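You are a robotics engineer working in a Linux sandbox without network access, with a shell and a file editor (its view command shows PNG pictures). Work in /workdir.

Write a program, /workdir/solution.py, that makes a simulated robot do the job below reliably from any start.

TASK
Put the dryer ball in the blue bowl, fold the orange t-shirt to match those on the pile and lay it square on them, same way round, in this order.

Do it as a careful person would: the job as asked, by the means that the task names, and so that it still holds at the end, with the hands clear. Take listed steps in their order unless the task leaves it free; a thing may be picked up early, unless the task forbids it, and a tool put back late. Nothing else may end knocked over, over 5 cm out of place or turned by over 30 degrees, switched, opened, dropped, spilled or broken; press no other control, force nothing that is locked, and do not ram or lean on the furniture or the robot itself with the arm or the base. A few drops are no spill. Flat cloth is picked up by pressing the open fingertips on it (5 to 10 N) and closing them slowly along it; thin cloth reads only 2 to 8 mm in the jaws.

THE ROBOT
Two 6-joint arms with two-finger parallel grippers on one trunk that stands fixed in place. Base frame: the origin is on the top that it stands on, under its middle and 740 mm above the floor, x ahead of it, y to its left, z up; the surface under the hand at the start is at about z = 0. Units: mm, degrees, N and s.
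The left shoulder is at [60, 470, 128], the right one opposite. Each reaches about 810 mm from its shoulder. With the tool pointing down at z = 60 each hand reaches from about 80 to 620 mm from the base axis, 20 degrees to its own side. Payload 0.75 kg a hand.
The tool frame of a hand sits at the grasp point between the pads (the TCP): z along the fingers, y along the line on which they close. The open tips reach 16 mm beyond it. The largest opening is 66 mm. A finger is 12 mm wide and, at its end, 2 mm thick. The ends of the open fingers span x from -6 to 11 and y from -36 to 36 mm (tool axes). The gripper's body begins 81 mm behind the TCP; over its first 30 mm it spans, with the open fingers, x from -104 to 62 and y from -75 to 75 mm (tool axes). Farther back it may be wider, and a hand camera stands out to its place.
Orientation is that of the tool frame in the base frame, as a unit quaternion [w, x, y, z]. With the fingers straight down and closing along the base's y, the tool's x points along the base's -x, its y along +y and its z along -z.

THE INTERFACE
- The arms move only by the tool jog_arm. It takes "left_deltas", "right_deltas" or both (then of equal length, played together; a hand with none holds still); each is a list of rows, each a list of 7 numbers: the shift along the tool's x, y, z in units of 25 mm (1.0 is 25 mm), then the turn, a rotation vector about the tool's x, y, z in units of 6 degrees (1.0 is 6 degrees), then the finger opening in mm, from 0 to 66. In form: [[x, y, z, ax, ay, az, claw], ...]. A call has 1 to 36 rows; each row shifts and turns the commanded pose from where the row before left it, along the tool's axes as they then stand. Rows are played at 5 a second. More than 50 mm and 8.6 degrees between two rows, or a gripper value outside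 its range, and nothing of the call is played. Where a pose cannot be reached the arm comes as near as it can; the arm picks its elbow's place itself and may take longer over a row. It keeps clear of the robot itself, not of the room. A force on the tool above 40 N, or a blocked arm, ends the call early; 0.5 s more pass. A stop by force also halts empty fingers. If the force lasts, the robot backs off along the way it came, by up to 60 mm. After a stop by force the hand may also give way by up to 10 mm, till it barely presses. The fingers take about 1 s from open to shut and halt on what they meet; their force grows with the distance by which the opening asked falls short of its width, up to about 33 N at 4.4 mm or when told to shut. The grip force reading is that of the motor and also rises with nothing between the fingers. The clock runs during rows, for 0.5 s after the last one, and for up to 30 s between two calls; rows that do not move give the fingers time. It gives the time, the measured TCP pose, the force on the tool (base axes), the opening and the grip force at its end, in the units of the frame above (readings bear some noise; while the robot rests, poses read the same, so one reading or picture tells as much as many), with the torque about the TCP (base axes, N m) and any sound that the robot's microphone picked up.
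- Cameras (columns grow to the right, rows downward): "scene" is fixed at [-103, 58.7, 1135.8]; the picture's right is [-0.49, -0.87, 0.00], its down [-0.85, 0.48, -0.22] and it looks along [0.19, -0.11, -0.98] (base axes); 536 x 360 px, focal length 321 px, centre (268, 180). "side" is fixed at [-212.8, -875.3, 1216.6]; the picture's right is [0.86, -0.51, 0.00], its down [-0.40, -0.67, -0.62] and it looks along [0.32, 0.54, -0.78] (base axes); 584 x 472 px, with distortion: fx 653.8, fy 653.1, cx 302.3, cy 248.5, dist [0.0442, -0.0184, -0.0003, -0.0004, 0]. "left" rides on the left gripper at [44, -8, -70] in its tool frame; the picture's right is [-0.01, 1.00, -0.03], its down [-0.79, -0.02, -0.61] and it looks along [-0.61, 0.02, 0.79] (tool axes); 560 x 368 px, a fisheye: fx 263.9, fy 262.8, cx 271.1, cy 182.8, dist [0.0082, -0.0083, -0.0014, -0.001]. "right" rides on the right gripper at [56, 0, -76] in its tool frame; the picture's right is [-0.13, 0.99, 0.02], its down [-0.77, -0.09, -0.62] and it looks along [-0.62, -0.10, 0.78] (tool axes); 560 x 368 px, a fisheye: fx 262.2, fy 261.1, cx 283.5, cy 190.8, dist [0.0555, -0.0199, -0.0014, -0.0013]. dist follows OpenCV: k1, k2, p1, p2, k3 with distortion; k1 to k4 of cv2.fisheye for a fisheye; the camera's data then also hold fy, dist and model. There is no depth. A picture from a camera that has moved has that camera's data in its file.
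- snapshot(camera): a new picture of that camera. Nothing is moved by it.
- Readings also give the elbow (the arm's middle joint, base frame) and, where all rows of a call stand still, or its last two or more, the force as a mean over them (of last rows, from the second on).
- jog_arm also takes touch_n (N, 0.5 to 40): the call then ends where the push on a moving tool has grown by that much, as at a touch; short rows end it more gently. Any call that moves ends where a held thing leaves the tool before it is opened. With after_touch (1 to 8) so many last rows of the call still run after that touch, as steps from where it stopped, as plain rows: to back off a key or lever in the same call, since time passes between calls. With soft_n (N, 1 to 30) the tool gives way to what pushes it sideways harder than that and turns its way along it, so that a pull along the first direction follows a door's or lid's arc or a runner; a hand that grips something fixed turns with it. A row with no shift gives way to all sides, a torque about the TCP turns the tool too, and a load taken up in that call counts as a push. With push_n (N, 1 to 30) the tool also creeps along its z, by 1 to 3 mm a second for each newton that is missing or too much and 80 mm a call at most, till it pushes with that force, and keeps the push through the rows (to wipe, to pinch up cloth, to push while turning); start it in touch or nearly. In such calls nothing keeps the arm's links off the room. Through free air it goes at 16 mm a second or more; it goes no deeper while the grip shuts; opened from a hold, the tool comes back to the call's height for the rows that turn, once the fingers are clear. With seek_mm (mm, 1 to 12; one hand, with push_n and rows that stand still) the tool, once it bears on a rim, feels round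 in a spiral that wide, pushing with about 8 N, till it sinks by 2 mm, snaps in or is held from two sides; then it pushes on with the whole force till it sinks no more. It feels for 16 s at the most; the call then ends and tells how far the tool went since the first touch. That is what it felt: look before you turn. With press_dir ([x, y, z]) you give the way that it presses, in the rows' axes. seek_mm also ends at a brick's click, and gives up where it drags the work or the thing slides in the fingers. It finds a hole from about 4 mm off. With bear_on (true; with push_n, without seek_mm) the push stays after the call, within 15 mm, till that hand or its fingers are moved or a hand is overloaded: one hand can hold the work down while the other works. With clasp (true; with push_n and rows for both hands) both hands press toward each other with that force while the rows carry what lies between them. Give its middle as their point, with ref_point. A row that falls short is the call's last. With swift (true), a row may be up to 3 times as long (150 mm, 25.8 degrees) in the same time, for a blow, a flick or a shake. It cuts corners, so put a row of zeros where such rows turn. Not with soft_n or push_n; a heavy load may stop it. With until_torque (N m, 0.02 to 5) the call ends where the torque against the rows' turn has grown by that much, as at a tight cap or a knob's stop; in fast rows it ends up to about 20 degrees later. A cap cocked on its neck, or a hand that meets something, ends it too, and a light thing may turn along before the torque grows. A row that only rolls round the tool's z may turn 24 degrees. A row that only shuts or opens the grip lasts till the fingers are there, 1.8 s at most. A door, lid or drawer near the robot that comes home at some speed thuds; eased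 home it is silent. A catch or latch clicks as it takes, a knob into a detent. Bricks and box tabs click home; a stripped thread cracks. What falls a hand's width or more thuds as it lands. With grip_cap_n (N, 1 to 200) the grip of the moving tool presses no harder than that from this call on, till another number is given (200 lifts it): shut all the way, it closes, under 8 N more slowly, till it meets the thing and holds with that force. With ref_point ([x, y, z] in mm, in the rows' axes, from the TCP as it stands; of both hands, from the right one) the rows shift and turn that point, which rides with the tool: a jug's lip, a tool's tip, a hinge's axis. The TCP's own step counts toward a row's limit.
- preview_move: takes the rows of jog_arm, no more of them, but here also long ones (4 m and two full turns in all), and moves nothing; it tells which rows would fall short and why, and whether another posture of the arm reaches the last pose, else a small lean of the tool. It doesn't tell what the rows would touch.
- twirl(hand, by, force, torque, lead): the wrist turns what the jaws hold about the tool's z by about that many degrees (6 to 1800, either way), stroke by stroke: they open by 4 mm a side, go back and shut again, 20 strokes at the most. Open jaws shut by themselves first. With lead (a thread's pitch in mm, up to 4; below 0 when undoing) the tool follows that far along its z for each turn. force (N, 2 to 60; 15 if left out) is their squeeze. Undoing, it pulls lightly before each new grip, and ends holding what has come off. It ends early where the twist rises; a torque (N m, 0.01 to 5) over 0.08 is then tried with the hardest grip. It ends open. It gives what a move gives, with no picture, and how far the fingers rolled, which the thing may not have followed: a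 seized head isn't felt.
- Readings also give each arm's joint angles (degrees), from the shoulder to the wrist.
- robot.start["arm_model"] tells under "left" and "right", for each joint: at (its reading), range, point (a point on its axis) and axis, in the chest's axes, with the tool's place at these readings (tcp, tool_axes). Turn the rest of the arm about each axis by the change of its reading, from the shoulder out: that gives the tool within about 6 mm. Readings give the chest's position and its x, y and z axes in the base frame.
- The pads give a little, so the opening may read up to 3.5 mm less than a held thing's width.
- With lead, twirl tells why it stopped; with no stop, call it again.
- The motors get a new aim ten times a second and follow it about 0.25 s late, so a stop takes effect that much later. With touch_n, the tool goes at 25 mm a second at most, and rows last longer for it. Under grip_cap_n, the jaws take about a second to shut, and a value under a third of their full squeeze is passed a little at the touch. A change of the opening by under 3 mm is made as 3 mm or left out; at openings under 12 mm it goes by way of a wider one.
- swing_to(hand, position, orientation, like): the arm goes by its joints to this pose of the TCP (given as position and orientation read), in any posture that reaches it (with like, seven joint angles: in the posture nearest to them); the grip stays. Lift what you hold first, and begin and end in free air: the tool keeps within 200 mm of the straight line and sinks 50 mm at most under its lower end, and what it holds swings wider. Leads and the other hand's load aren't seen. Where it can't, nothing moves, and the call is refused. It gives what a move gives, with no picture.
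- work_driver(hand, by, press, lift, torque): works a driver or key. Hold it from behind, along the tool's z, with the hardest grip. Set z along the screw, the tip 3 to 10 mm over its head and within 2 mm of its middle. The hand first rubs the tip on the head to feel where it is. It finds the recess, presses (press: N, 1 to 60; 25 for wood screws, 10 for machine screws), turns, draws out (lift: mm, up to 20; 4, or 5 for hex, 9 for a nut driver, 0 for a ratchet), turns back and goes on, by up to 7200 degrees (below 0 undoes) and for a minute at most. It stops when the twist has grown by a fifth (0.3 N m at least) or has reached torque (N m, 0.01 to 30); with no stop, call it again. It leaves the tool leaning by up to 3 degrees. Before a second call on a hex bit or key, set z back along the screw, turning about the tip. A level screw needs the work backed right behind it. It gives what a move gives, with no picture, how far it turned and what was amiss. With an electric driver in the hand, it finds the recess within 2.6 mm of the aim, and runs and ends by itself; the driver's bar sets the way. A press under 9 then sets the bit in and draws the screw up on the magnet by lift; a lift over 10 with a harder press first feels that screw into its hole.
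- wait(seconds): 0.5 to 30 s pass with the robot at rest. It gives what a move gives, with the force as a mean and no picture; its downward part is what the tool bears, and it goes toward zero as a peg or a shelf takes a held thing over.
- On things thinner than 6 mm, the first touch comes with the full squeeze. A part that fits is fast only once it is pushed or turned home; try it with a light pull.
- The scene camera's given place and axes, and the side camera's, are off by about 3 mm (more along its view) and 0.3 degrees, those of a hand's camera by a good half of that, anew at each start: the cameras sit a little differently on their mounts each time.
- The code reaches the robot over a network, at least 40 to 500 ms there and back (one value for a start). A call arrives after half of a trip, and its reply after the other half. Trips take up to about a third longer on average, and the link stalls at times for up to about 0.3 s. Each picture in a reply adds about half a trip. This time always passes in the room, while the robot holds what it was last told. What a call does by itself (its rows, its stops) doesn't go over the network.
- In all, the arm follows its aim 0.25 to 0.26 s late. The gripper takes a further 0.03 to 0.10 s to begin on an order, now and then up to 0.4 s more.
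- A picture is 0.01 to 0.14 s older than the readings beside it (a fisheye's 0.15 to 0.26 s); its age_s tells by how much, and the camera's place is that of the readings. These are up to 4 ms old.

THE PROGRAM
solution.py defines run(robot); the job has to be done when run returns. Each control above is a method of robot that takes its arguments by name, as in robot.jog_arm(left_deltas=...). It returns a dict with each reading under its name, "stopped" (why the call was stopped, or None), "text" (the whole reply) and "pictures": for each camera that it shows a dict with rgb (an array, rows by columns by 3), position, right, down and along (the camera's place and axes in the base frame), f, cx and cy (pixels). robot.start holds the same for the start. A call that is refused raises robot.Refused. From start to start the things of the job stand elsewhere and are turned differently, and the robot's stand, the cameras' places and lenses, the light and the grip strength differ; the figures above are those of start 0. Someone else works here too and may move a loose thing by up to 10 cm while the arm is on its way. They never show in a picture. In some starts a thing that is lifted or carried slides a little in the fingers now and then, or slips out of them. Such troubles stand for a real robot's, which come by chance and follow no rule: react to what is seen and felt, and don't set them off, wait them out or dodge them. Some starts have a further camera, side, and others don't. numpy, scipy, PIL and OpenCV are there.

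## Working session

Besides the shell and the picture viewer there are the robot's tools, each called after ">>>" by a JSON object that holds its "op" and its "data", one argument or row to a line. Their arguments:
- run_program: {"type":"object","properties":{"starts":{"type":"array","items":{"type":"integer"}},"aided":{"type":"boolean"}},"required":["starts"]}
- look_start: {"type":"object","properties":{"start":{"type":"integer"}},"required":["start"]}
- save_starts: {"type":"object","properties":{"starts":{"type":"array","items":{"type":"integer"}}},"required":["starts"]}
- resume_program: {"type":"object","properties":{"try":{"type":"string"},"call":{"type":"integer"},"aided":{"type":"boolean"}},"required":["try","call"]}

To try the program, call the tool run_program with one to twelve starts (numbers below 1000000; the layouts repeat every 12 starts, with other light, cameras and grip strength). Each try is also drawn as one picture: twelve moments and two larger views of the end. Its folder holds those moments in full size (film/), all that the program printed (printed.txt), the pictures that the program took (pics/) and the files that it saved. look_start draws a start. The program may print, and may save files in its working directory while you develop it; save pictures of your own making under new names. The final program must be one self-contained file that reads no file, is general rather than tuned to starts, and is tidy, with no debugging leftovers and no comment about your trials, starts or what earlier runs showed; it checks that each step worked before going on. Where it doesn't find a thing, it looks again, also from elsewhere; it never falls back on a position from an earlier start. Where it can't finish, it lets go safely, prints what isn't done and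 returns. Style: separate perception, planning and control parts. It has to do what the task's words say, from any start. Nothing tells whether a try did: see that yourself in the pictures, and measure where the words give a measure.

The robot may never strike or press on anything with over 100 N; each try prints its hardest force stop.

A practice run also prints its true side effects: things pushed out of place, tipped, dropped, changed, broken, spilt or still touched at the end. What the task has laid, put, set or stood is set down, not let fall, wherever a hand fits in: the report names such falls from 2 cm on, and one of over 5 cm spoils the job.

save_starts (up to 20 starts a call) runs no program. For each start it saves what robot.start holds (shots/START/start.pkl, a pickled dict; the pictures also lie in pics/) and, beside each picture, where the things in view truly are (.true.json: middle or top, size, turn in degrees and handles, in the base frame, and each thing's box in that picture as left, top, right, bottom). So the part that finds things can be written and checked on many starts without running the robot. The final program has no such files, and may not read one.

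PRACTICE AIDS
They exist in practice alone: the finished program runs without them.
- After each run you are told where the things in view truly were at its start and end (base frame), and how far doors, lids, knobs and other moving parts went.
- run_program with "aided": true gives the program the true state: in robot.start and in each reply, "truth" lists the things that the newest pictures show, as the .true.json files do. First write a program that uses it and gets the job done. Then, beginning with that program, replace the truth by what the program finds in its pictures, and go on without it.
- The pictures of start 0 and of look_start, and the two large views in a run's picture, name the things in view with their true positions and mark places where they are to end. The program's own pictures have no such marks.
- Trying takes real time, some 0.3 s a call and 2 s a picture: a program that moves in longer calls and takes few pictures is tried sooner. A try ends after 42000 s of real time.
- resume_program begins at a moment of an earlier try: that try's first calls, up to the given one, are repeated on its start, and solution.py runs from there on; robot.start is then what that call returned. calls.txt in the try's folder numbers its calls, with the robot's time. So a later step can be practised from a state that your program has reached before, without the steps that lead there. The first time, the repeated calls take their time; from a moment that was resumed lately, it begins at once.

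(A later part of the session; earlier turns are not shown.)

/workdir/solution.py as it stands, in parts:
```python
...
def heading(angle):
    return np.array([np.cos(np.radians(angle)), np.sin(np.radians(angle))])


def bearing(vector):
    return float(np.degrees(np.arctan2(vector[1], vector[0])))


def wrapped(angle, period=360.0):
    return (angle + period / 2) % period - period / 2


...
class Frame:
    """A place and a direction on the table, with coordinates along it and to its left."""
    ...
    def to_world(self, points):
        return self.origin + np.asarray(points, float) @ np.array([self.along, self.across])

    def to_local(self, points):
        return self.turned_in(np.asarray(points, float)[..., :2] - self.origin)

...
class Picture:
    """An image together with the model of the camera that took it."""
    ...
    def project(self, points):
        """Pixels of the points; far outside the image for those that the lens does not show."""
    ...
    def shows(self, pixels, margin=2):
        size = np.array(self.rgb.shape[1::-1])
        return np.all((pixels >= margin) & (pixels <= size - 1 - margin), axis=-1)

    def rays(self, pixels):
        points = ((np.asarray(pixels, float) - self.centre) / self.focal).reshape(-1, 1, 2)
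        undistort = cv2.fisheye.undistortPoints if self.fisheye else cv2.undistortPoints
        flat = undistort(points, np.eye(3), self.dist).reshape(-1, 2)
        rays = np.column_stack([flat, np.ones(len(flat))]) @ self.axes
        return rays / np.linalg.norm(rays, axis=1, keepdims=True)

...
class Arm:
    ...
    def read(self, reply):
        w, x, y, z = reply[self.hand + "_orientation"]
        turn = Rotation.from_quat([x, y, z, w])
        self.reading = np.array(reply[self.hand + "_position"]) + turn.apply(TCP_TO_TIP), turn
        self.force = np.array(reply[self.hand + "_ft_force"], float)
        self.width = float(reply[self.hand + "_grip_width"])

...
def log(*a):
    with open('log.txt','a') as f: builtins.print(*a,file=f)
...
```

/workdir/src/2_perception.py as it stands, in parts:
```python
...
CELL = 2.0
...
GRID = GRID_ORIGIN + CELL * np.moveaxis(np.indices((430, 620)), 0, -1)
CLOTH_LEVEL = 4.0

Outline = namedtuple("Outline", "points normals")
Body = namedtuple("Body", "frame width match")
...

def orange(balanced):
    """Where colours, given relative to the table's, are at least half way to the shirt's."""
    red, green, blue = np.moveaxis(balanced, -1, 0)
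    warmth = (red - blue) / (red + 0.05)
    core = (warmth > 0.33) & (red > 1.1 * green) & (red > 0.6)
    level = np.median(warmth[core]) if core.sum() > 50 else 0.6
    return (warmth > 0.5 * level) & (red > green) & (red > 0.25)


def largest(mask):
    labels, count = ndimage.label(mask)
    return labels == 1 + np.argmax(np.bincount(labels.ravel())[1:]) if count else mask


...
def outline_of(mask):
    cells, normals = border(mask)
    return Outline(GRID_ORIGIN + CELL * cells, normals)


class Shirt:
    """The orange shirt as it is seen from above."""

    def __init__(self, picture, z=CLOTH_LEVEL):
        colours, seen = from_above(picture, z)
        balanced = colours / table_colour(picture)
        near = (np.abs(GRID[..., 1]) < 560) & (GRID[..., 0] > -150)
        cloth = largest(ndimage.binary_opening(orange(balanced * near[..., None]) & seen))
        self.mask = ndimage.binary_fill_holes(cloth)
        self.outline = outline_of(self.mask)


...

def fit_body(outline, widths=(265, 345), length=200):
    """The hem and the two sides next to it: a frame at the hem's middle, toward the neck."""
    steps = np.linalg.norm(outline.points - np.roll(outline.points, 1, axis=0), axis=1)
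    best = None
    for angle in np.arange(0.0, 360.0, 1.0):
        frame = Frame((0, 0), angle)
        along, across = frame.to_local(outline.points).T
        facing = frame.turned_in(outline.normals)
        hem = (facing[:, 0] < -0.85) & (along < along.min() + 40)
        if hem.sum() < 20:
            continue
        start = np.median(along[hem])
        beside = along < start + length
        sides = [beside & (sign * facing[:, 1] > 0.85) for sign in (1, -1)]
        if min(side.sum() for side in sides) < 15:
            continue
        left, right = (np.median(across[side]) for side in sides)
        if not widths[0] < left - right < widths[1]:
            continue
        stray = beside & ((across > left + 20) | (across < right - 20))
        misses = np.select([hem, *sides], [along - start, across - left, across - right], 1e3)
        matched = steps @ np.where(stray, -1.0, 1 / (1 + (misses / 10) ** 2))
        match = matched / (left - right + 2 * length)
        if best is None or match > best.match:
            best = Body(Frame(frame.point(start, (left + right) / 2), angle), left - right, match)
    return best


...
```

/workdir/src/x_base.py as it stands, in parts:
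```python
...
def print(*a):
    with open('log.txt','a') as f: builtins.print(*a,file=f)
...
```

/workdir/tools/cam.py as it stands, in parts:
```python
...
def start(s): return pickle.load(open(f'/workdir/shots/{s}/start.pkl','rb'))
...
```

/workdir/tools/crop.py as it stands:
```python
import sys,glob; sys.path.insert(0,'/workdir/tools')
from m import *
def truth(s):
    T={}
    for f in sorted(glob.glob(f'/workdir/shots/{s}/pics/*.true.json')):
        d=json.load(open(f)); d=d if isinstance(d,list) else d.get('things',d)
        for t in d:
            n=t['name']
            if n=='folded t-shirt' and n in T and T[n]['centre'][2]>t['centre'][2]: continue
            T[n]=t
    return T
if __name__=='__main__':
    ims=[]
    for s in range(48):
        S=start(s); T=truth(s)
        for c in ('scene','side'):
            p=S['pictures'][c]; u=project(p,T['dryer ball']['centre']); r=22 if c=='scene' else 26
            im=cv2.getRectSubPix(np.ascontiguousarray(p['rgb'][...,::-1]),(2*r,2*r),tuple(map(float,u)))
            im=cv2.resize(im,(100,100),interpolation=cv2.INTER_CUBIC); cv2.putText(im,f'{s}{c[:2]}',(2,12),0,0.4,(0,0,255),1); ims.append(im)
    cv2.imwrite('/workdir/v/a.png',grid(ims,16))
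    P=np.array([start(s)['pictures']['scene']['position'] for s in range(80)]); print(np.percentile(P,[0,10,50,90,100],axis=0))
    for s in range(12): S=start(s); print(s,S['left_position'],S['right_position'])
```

View /workdir/v/a.png

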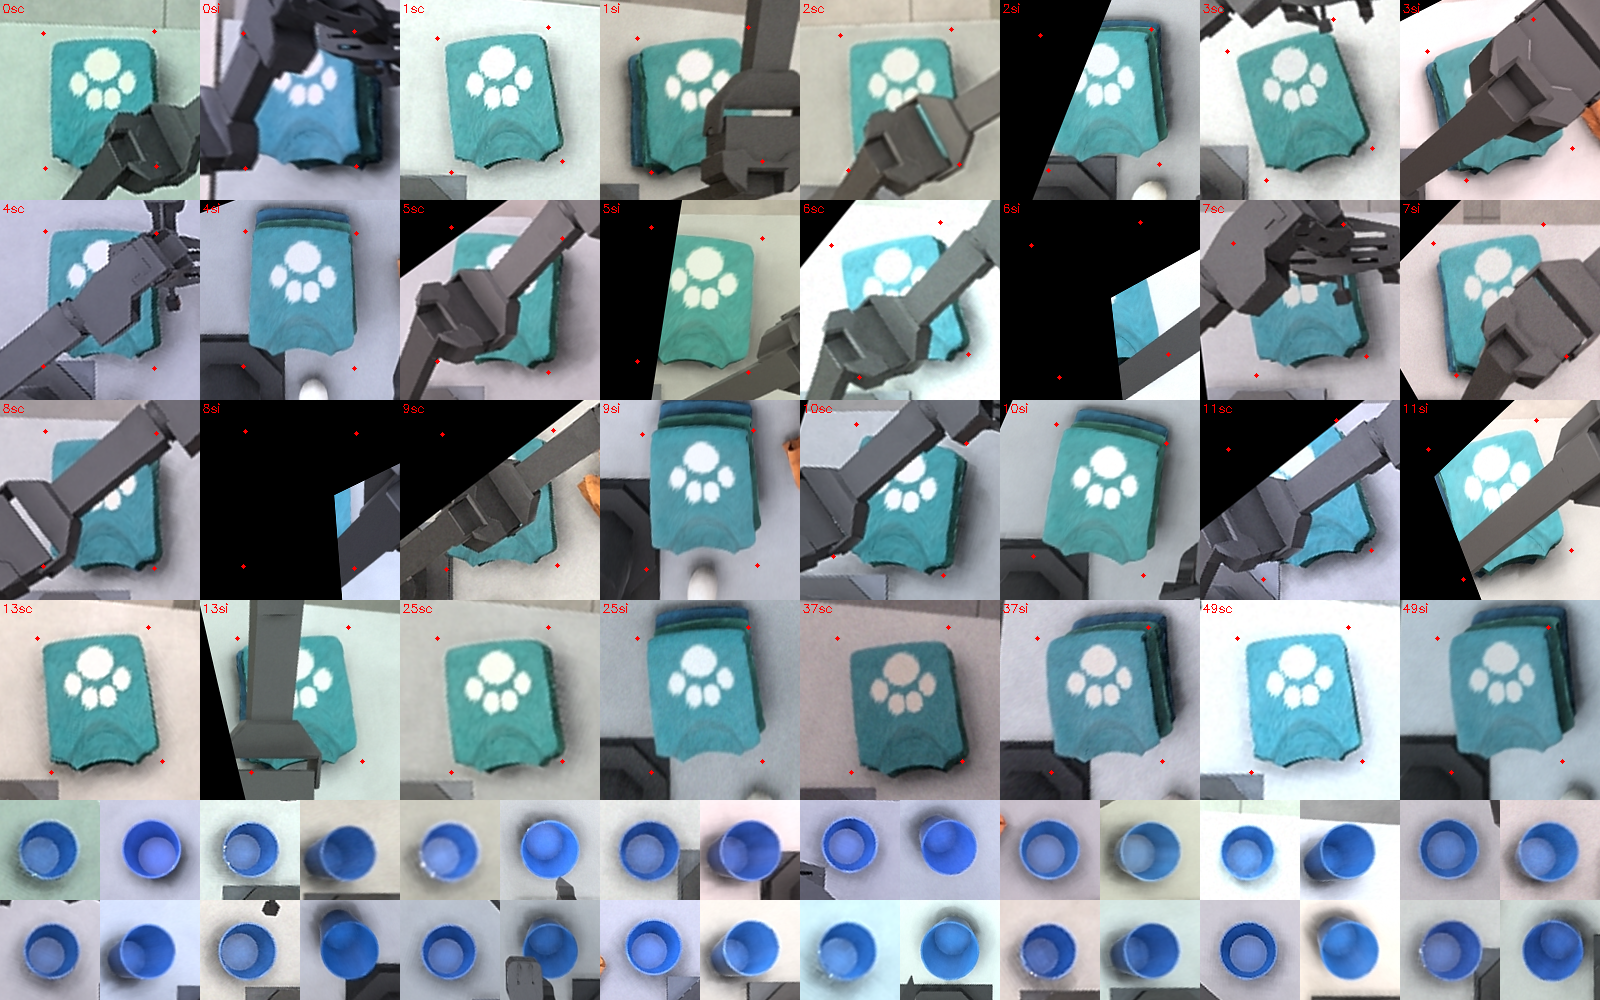

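```bash
cd /workdir && python - <<'E'
s=open('src/2_perception.py').read()
a=s.index('Outline = namedtuple'); b=s.index('def orange(')
s=s[:a]+'''BOWL_RIM, PILE_TOP = 40.0, 60.0

Outline = namedtuple("Outline", "points normals")
Round = namedtuple("Round", "centre radius")
Box = namedtuple("Box", "frame length width")
Body = namedtuple("Body", "frame width match")


def sampled(image, pixels):
    pixels = pixels.astype(np.float32)
    return cv2.remap(image, pixels[..., 0], pixels[..., 1], cv2.INTER_LINEAR)


def level_points(xs, ys, z):
    x, y = np.meshgrid(xs, ys, indexing="ij")
    return np.dstack([x, y, np.full(x.shape, z)]).astype(float)


def balanced(picture):
    """The image relative to the table's colour: that of the pale, grey spots between the arms."""
    pixels = picture.project(level_points(range(-150, 440, 10), range(-520, 520, 10), 0))
    colours = sampled(picture.rgb, pixels)[picture.shows(pixels)]
    colours = colours[np.ptp(colours, axis=1) < 0.3 * colours.max(axis=1)]
    if len(colours) < 10:
        return picture.rgb / 190
    light = colours.sum(axis=1)
    return picture.rgb / np.median(colours[light > 0.7 * np.percentile(light, 97)], axis=0)


def from_above(picture, z):
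    """The picture redrawn on the grid for things at height z, and the cells that it shows."""
    pixels = picture.project(np.dstack([GRID, np.full(GRID.shape[:2], z)]))
    return sampled(balanced(picture), pixels), picture.shows(pixels)


def pale(colours, least):
    return (colours.min(axis=-1) > least) & (np.ptp(colours, axis=-1) < 0.22 * colours.max(axis=-1))


'''+s[b:]
s=s.replace('CLOTH_LEVEL = 4.0\n\nBOWL_RIM, PILE_TOP = 40.0, 60.0','CLOTH_LEVEL, BOWL_RIM, PILE_TOP = 4.0, 40.0, 60.0')
s=s.replace('def orange(balanced):','def orange(colours):').replace('np.moveaxis(balanced, -1, 0)','np.moveaxis(colours, -1, 0)')
s=s.replace('''"""Where colours, given relative to the table's, are at least half way to the shirt's."""''','''"""Where the colours are at least half way from the table's to the shirt's."""''')
a=s.index('class Shirt:'); b=s.index('def fit_body')
s=s[:a]+'''def area(mask):
    return mask.sum() * CELL**2


def whole_patch(mask, seen, least_area):
    """The largest patch of a mask with its holes filled, unless it is small or partly unseen."""
    patch = ndimage.binary_fill_holes(largest(ndimage.binary_opening(mask & seen, iterations=2)))
    cut_off = (ndimage.binary_dilation(patch, iterations=2) & ~seen).any()
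    return None if cut_off or area(patch) < least_area else patch


def box_around(mask, toward):
    """The rectangle that a mask's straight edges follow, its length roughly toward a bearing."""
    points, normals = outline_of(mask)
    facing = np.degrees(np.arctan2(normals[:, 1], normals[:, 0]))
    angle = cv2.minAreaRect(points.astype(np.float32))[2]
    for _ in range(3):
        misses = wrapped(facing - angle, 90)
        angle += np.average(misses, weights=np.exp(-(misses / 14) ** 2))
    frame = Frame((0, 0), toward + wrapped(angle - toward, 90))
    low, high = np.percentile(frame.to_local(points), [2, 98], axis=0)
    return Box(Frame(frame.to_world((low + high) / 2), frame.angle), *(high - low))


def ball_rims(picture, image, centres, radius):
    """The image's values round the outlines that balls at these centres would have."""
    sight = centres - picture.position
    first = np.cross(sight, [0.0, 1.0, 0.0])
    first, second = (v / np.linalg.norm(v, axis=1, keepdims=True)
                     for v in (first, np.cross(sight, first)))
    cos, sin = heading(np.arange(0, 360, 15))[..., None]
    spokes = cos * first[:, None] + sin * second[:, None]
    return sampled(image, picture.project(centres[:, None] + radius * spokes))


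def find_ball(picture):
    """The ball on the table: a pale disc that is brighter than the shadow round it."""
    colours = cv2.GaussianBlur(balanced(picture), (0, 0), 0.7)
    light = np.log(colours[..., :2].mean(axis=2) + 0.05)

    def contrast(centres, radius, band):
        inner, outer = (ball_rims(picture, light, centres, radius + b) for b in (-band, band))
        return np.tanh((inner - outer) / 0.1).mean(axis=1)

    centres = level_points(range(-200, 500, 5), range(-560, 560, 5), 26).reshape(-1, 3)
    for least, radius, share in ((0.8, 10, 0.8), (0.35, 38, 0.5)):
        grey = pale(colours, least).astype(np.float32)
        centres = centres[ball_rims(picture, grey, centres, radius).mean(axis=1) > share]
        if not len(centres):
            return None
    rough = centres[np.argmax(contrast(centres, 26.5, 6.0))]
    band = max(1.5, 0.9 * np.linalg.norm(rough - picture.position) / picture.focal[0])
    near, fits = np.arange(-8, 8.1, 0.5), []
    for radius in np.arange(23.0, 31.0):
        centres = level_points(rough[0] + near, rough[1] + near, radius).reshape(-1, 3)
        scores = contrast(centres, radius, band)
        fits.append((scores.max(), Round(centres[np.argmax(scores), :2], radius)))
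    score, ball = max(fits, key=lambda fit: fit[0])
    find_ball.score = score
    return ball if score > 0.45 else None


def blue(colours):
    red, green, deep = np.moveaxis(colours, -1, 0)
    return (deep > 1.35 * red + 0.05) & (deep > 1.2 * green) & (deep > 0.35)


def find_bowl(picture):
    colours, seen = from_above(picture, BOWL_RIM)
    patch = whole_patch(blue(colours), seen, 4000)
    if patch is None:
        return None
    centre, radius = cv2.minEnclosingCircle(outline_of(patch).points.astype(np.float32))
    hull = cv2.contourArea(cv2.convexHull(GRID[patch].astype(np.float32)))
    return Round(np.array(centre), radius) if hull > 0.75 * np.pi * radius**2 else None


def holds_ball(picture, bowl):
    colours, _ = from_above(picture, BOWL_RIM)
    inside = np.linalg.norm(GRID - bowl.centre, axis=-1) < bowl.radius - 6
    return area(ndimage.binary_opening(pale(colours, 0.7) & inside, iterations=3)) > 800


def find_pile(picture):
    """The pile's top shirt, with its frame pointing from the collar to the fold."""
    colours, seen = from_above(picture, PILE_TOP)
    red, green, deep = np.moveaxis(colours, -1, 0)
    teal = (green > 1.3 * red + 0.05) & (deep > 1.2 * red) & (deep < 1.3 * green)
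    stack = whole_patch(teal, seen, 30000)
    if stack is None:
        return None
    top = whole_patch(stack & (green > 0.75 * np.median(green[stack & teal])), seen, 28000)
    if top is None or area(top & pale(colours, 0.7)) < 500:
        return None
    toward_print = GRID[top & pale(colours, 0.7)].mean(axis=0) - GRID[top].mean(axis=0)
    pile = box_around(top, bearing(toward_print))
    return pile if area(top) > 0.87 * pile.length * pile.width else None


def find_front_edge(pictures):
    """A frame on the table's front edge, pointing outward: the line that all views agree on."""
    distances, angles = np.arange(380, 600, 2), np.arange(-10, 10.1, 0.5)
    votes = np.zeros((len(angles), len(distances)))
    for picture in pictures:
        colours = balanced(picture)
        for row, angle in zip(votes, angles):
            points = level_points(distances, range(-500, 500, 8), 0)
            points[..., :2] = Frame((0, 0), angle).to_world(points[..., :2])
            pixels = picture.project(points)
            strip, seen = sampled(colours, pixels), picture.shows(pixels)
            step = np.abs(strip[6:] - strip[:-6]).max(axis=2)
            valid = seen[6:] & seen[:-6] & pale(strip[:-6], 0.7)
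            row[3:-3] += (np.tanh(step / 0.15) * valid).sum(axis=1)
    angle, distance = np.unravel_index(np.argmax(ndimage.gaussian_filter(votes, 1.5)), votes.shape)
    return Frame(distances[distance] * heading(angles[angle]), angles[angle])


class Shirt:
    """The orange shirt from above. Later pictures fill in what the earlier ones do not show."""

    def __init__(self, pictures, z=CLOTH_LEVEL):
        cloth, white, known = np.zeros((3, *GRID.shape[:2]), bool)
        near = (np.abs(GRID[..., 1]) < 590) & (GRID[..., 0] > -150)
        for picture in pictures:
            colours, seen = from_above(picture, z)
            fresh = seen & (colours.max(axis=2) > 0.45) & ~ndimage.binary_erosion(known, iterations=2)
            cloth |= fresh & orange(colours * near[..., None])
            white |= fresh & pale(colours, 0.85)
            known |= fresh
        cloth = largest(ndimage.binary_opening(cloth))
        self.mask = ndimage.binary_fill_holes(cloth)
        self.area = area(self.mask)
        self.printed = self.mask & white
        self.outline = outline_of(self.mask) if self.mask.any() else None
        unknown = ndimage.binary_opening(~known & ~self.mask, iterations=8)
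        self.cut_off = GRID[self.mask & ndimage.binary_dilation(unknown, iterations=3)]


def shirt_edge_rays(picture):
    """Rays of a hand camera to where the shirt borders on the bare table."""
    colours = cv2.GaussianBlur(balanced(picture), (0, 0), 1.0)
    cloth = ndimage.binary_opening(orange(colours), iterations=2)
    table = pale(colours, 0.55) & ~cloth
    edge = cloth & ~ndimage.binary_erosion(cloth, border_value=1)
    edge &= ndimage.binary_dilation(ndimage.binary_erosion(table, iterations=2), iterations=5)
    pixels = np.argwhere(edge)[::3, ::-1]
    return picture.rays(pixels) if len(pixels) else np.zeros((0, 3))


'''+s[b:]
open('src/2_perception.py','w').write(s)
E
./mk; cat > /tmp/t/p.py <<'E'
import sys; sys.path[:0]=['/workdir','/workdir/tools']
from crop import *
import solution as S, time
from multiprocessing import Pool
def f(s):
    st=start(s); T=truth(s); P={c:S.Picture(p) for c,p in st['pictures'].items()}; p=P['scene']
    t=time.time(); b=S.find_ball(p); t=time.time()-t; w=S.find_bowl(p); pl=S.find_pile(p); e=S.find_front_edge([P[c] for c in ('scene','left','right')]); e1=S.find_front_edge([p]); e2=S.find_front_edge([P['side']])
    d=lambda x,n:'--' if x is None else f"{np.int_((x.centre-T[n]['centre'][:2]).round())}r{x.radius-T[n]['size'][0]/2:+.0f}"
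    o=f"{s} b{d(b,'dryer ball')} {S.find_ball.score:.2f} w{d(w,'enamel bowl')} e{e.origin[0]:.0f},{e.angle:.0f}"
    for q in(e1,e2):
        if abs(q.origin[0]-e.origin[0])>12 or abs(q.angle-e.angle)>1.5: o+=f" !{'s' if q is e1 else 'd'}{q.origin[0]:.0f},{q.angle:.0f}"
    if pl: o+=f" P{np.int_(pl.frame.origin-T['folded t-shirt']['centre'][:2])} {pl.frame.angle-T['folded t-shirt']['yaw']+90:.1f} {pl.length:.0f}x{pl.width:.0f}"
    return ' '.join(o.split())
cv2.setNumThreads(1)
with Pool(4) as P: R=P.map(f,range(80))
for l in range(12): print(' | '.join(R[l::12]))
E
cd /tmp/t && time python p.py; nproc
```

```text
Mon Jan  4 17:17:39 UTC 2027
0 b[ 1 -3]r-2 0.96 w[-1 5]r+1 e478,-2 | 12 b[4 8]r-2 0.87 w[-2 6]r+0 e480,-2 | 24 b[ 2 -4]r-0 1.00 w[ 1 -6]r+2 e481,-3 P[ 8 -4] 0.3 205x176 | 36 b[ 4 -6]r-2 0.99 w[ 0 -1]r+0 e479,-3 | 48 b[ 2 -2]r-0 1.00 w[ 0 -3]r+2 e478,-2 | 60 b[4 8]r-2 0.92 w[-2 5]r+0 e479,-3 P[6 5] 0.8 213x177 | 72 b[ 0 -2]r-2 0.99 w[-4 -1]r+3 e476,-2
1 b[2 0]r-0 0.95 w[2 0]r+0 e455,-6 P[1 0] 1.1 215x178 | 13 b[0 6]r-2 0.93 w[-3 4]r+2 e452,-6 P[0 3] 0.3 216x180 | 25 b[-6 4]r-0 0.99 w[-10 7]r-0 e463,-6 !s440,-6 P[-7 0] 0.7 213x176 | 37 b[-6 -6]r-2 0.92 w[-7 -3]r+0 e442,-6 P[-11 -8] 0.9 213x175 | 49 b[-230 349]r+2 0.80 w[-1 1]r+1 e454,-6 P[ 2 -2] 0.7 214x180 | 61 b[-1 3]r-0 0.92 w[0 3]r+0 e452,-6 P[-3 1] 0.8 215x178 | 73 b[-6 -4]r-0 0.98 w[-7 -5]r+1 e446,-6 P[-8 -6] 0.8 216x178
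2 b[-1 -2]r-0 0.99 w[-5 5]r+1 e468,2 | 14 b[-3 4]r-0 0.95 w[-2 4]r+0 e465,3 !d478,2 | 26 b[3 0]r-2 0.89 w[-4 1]r-0 e461,3 !d482,2 | 38 b[2 1]r-0 0.99 w[-2 11]r-0 e470,2 | 50 b[-6 2]r-2 0.99 w[-9 8]r+0 e464,2 | 62 b[ 1 -4]r-0 0.96 w[-2 -1]r-0 e468,2 | 74 b[ 9 -1]r-2 0.87 w[7 3]r+0 e482,2 !d462,2
3 b[0 0]r-1 0.92 w[-2 3]r+0 e463,6 P[-2 -1] 0.2 213x176 | 15 b[ 0 -1]r-1 0.97 w[-2 -2]r+0 e468,2 !s462,5 !d464,5 | 27 b[-8 2]r+0 0.99 w[-6 -1]r+1 e458,6 !d385,-10 P[-9 0] 0.6 215x178 | 39 b[-2 -3]r+0 0.99 w[-3 -2]r+0 e457,6 P[-4 -4] 0.5 214x177 | 51 b[-2 4]r+0 0.99 w[-1 5]r+1 e465,6 !s425,-7 P[-2 3] 0.5 216x178 | 63 b[ 3 -1]r-1 1.00 w[-2 -2]r+1 e468,0 !s424,-1 !d382,-10 | 75 b[-4 5]r+0 0.90 w[-8 8]r+1 e460,6 P[-6 5] 0.7 213x181
4 b[11 0]r+0 1.00 w[11 1]r+1 e456,0 !s478,-2 !d472,-2 | 16 b[ 4 -1]r-0 1.00 w-- e454,0 !s470,-2 !d470,-2 | 28 b[ 4 -3]r-0 1.00 w[-1 -1]r+1 e458,0 !s468,-2 !d472,-2 | 40 b[ 2 -8]r-0 0.99 w-- e456,0 !s466,-2 !d460,-2 | 52 b[ 4 -2]r-0 0.99 w[ 0 -3]r+0 e452,0 !s468,-2 !d466,-2 | 64 b[6 4]r-0 0.98 w[5 3]r+1 e456,-0 !s472,-2 !d470,-2 | 76 b[4 6]r-0 0.99 w[-1 2]r+3 e458,0 !s463,-3 !d468,-2
5 b[4 0]r+0 0.99 w[1 3]r+0 e470,0 | 17 b[8 1]r+0 0.97 w[7 2]r+0 e476,-1 !d384,-10 | 29 b[ 0 -2]r-1 0.94 w[-5 0]r+0 e468,0 | 41 b[-4 2]r+0 0.99 w[-8 4]r+0 e470,0 | 53 b[ 2 -2]r-1 0.86 w[-1 2]r-1 e470,0 | 65 b[ 368 -144]r+0 0.73 w[-5 -1]r-1 e468,-0 | 77 b[344 -98]r+1 0.68 w[-8 -5]r-0 e460,2 !s456,0 !d466,-0 P[-10 -13] 1.0 213x174
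6 b[-204 361]r+0 0.72 w[-8 7]r-1 e471,-4 | 18 b[-2 2]r-0 0.88 w[-5 5]r+0 e459,-4 | 30 b[-4 -4]r-0 0.98 w[-13 3]r+1 e463,-4 | 42 b[-2 -1]r-0 0.99 w[-7 5]r+0 e463,-4 !d485,-4 | 54 b[ 8 -3]r-2 0.91 w[1 1]r+0 e463,-4 !s475,-4 !d487,-4 | 66 b[ 2 -3]r-0 0.87 w[-1 0]r-0 e457,-4 !s471,-4 !d489,-4 | 78 b[ 392 -122]r-2 0.60 w[2 2]r-2 e457,-4 !s475,-4 !d473,-4
7 b[6 1]r-1 0.97 w[2 5]r-0 e476,2 !s486,-0 | 19 b[-8 2]r-2 0.89 w[-9 7]r-0 e472,-0 !d384,-10 | 31 b[-3 -2]r-1 0.98 w[-8 2]r+1 e474,-0 | 43 b[-4 -4]r-1 0.99 w[-4 0]r+1 e476,0 P[-7 -8] 0.6 213x175 | 55 b[4 0]r-1 0.98 w[3 5]r+0 e472,-2 !s496,-8 !d496,-1 | 67 b[4 2]r-1 0.94 w[0 6]r-0 e478,-0 !d404,8 | 79 b[-8 1]r-1 0.99 w[-11 9]r-0 e470,-1 !s461,-4 !d400,10
8 b[-2 -2]r-1 0.96 w[-2 -2]r+0 e426,-2 !s390,-10 !d455,-3 | 20 b[ 2 -4]r+0 0.96 w[ 2 -3]r+1 e452,0 !s458,-2 !d460,-2 | 32 b[-4 -2]r+0 0.91 w[-7 -3]r+1 e452,0 !d462,-2 | 44 b[-2 -4]r-1 0.99 w[-3 -4]r+1 e433,-3 !s444,-0 !d460,-2 | 56 b[-3 -3]r+0 0.94 w[-4 -3]r+1 e434,-2 !s454,-2 !d452,-2 | 68 b[ 2 -2]r+0 0.97 w[ 0 -3]r+1 e433,-3 !s421,-7 !d390,-0
9 b[-2 4]r-2 0.97 w[-2 7]r+0 e456,2 | 21 b[6 4]r-2 0.99 w[3 6]r+2 e460,1 | 33 b[4 2]r-2 0.93 w[4 6]r+0 e458,2 | 45 b[-2 2]r-0 0.95 w[-2 5]r-0 e454,2 P[-3 0] -0.1 213x176 | 57 b[3 1]r-2 0.90 w[1 1]r-0 e458,2 | 69 b[-1 2]r-0 0.99 w[-3 3]r+1 e454,2
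10 b[-4 0]r+0 1.00 w[-5 4]r+0 e456,2 !d470,-0 | 22 b[ 4 -12]r+0 0.99 w[-2 -6]r+0 e458,2 !s464,0 !d462,0 | 34 b[ 4 -4]r+0 1.00 w[ 0 -4]r+1 e456,2 !s424,-6 !d384,-10 | 46 b[-2 8]r+0 0.98 w[-8 14]r-0 e458,2 !s458,0 !d474,0 | 58 b[-4 3]r+1 0.99 w[-4 4]r-0 e458,2 !d384,10 | 70 b[ 0 -2]r+0 0.99 w[-1 2]r-0 e458,2
11 b[ 8 -6]r-1 0.95 w[ 5 -5]r+1 e469,-3 !s466,1 !d460,2 | 23 b[0 6]r-1 0.96 w[-4 9]r+0 e458,1 | 35 b[-2 -2]r-2 0.87 w[-5 3]r-0 e448,2 !d462,1 | 47 b[4 0]r-1 0.98 w[2 4]r+2 e460,1 | 59 b[5 1]r-2 0.83 w[2 2]r+1 e440,2 !s397,-3 !d466,-0 | 71 b[136 234]r-2 0.80 w[2 1]r-2 e460,0
2
real	0m52.501s
user	1m34.995s
sys	0m7.665s
```

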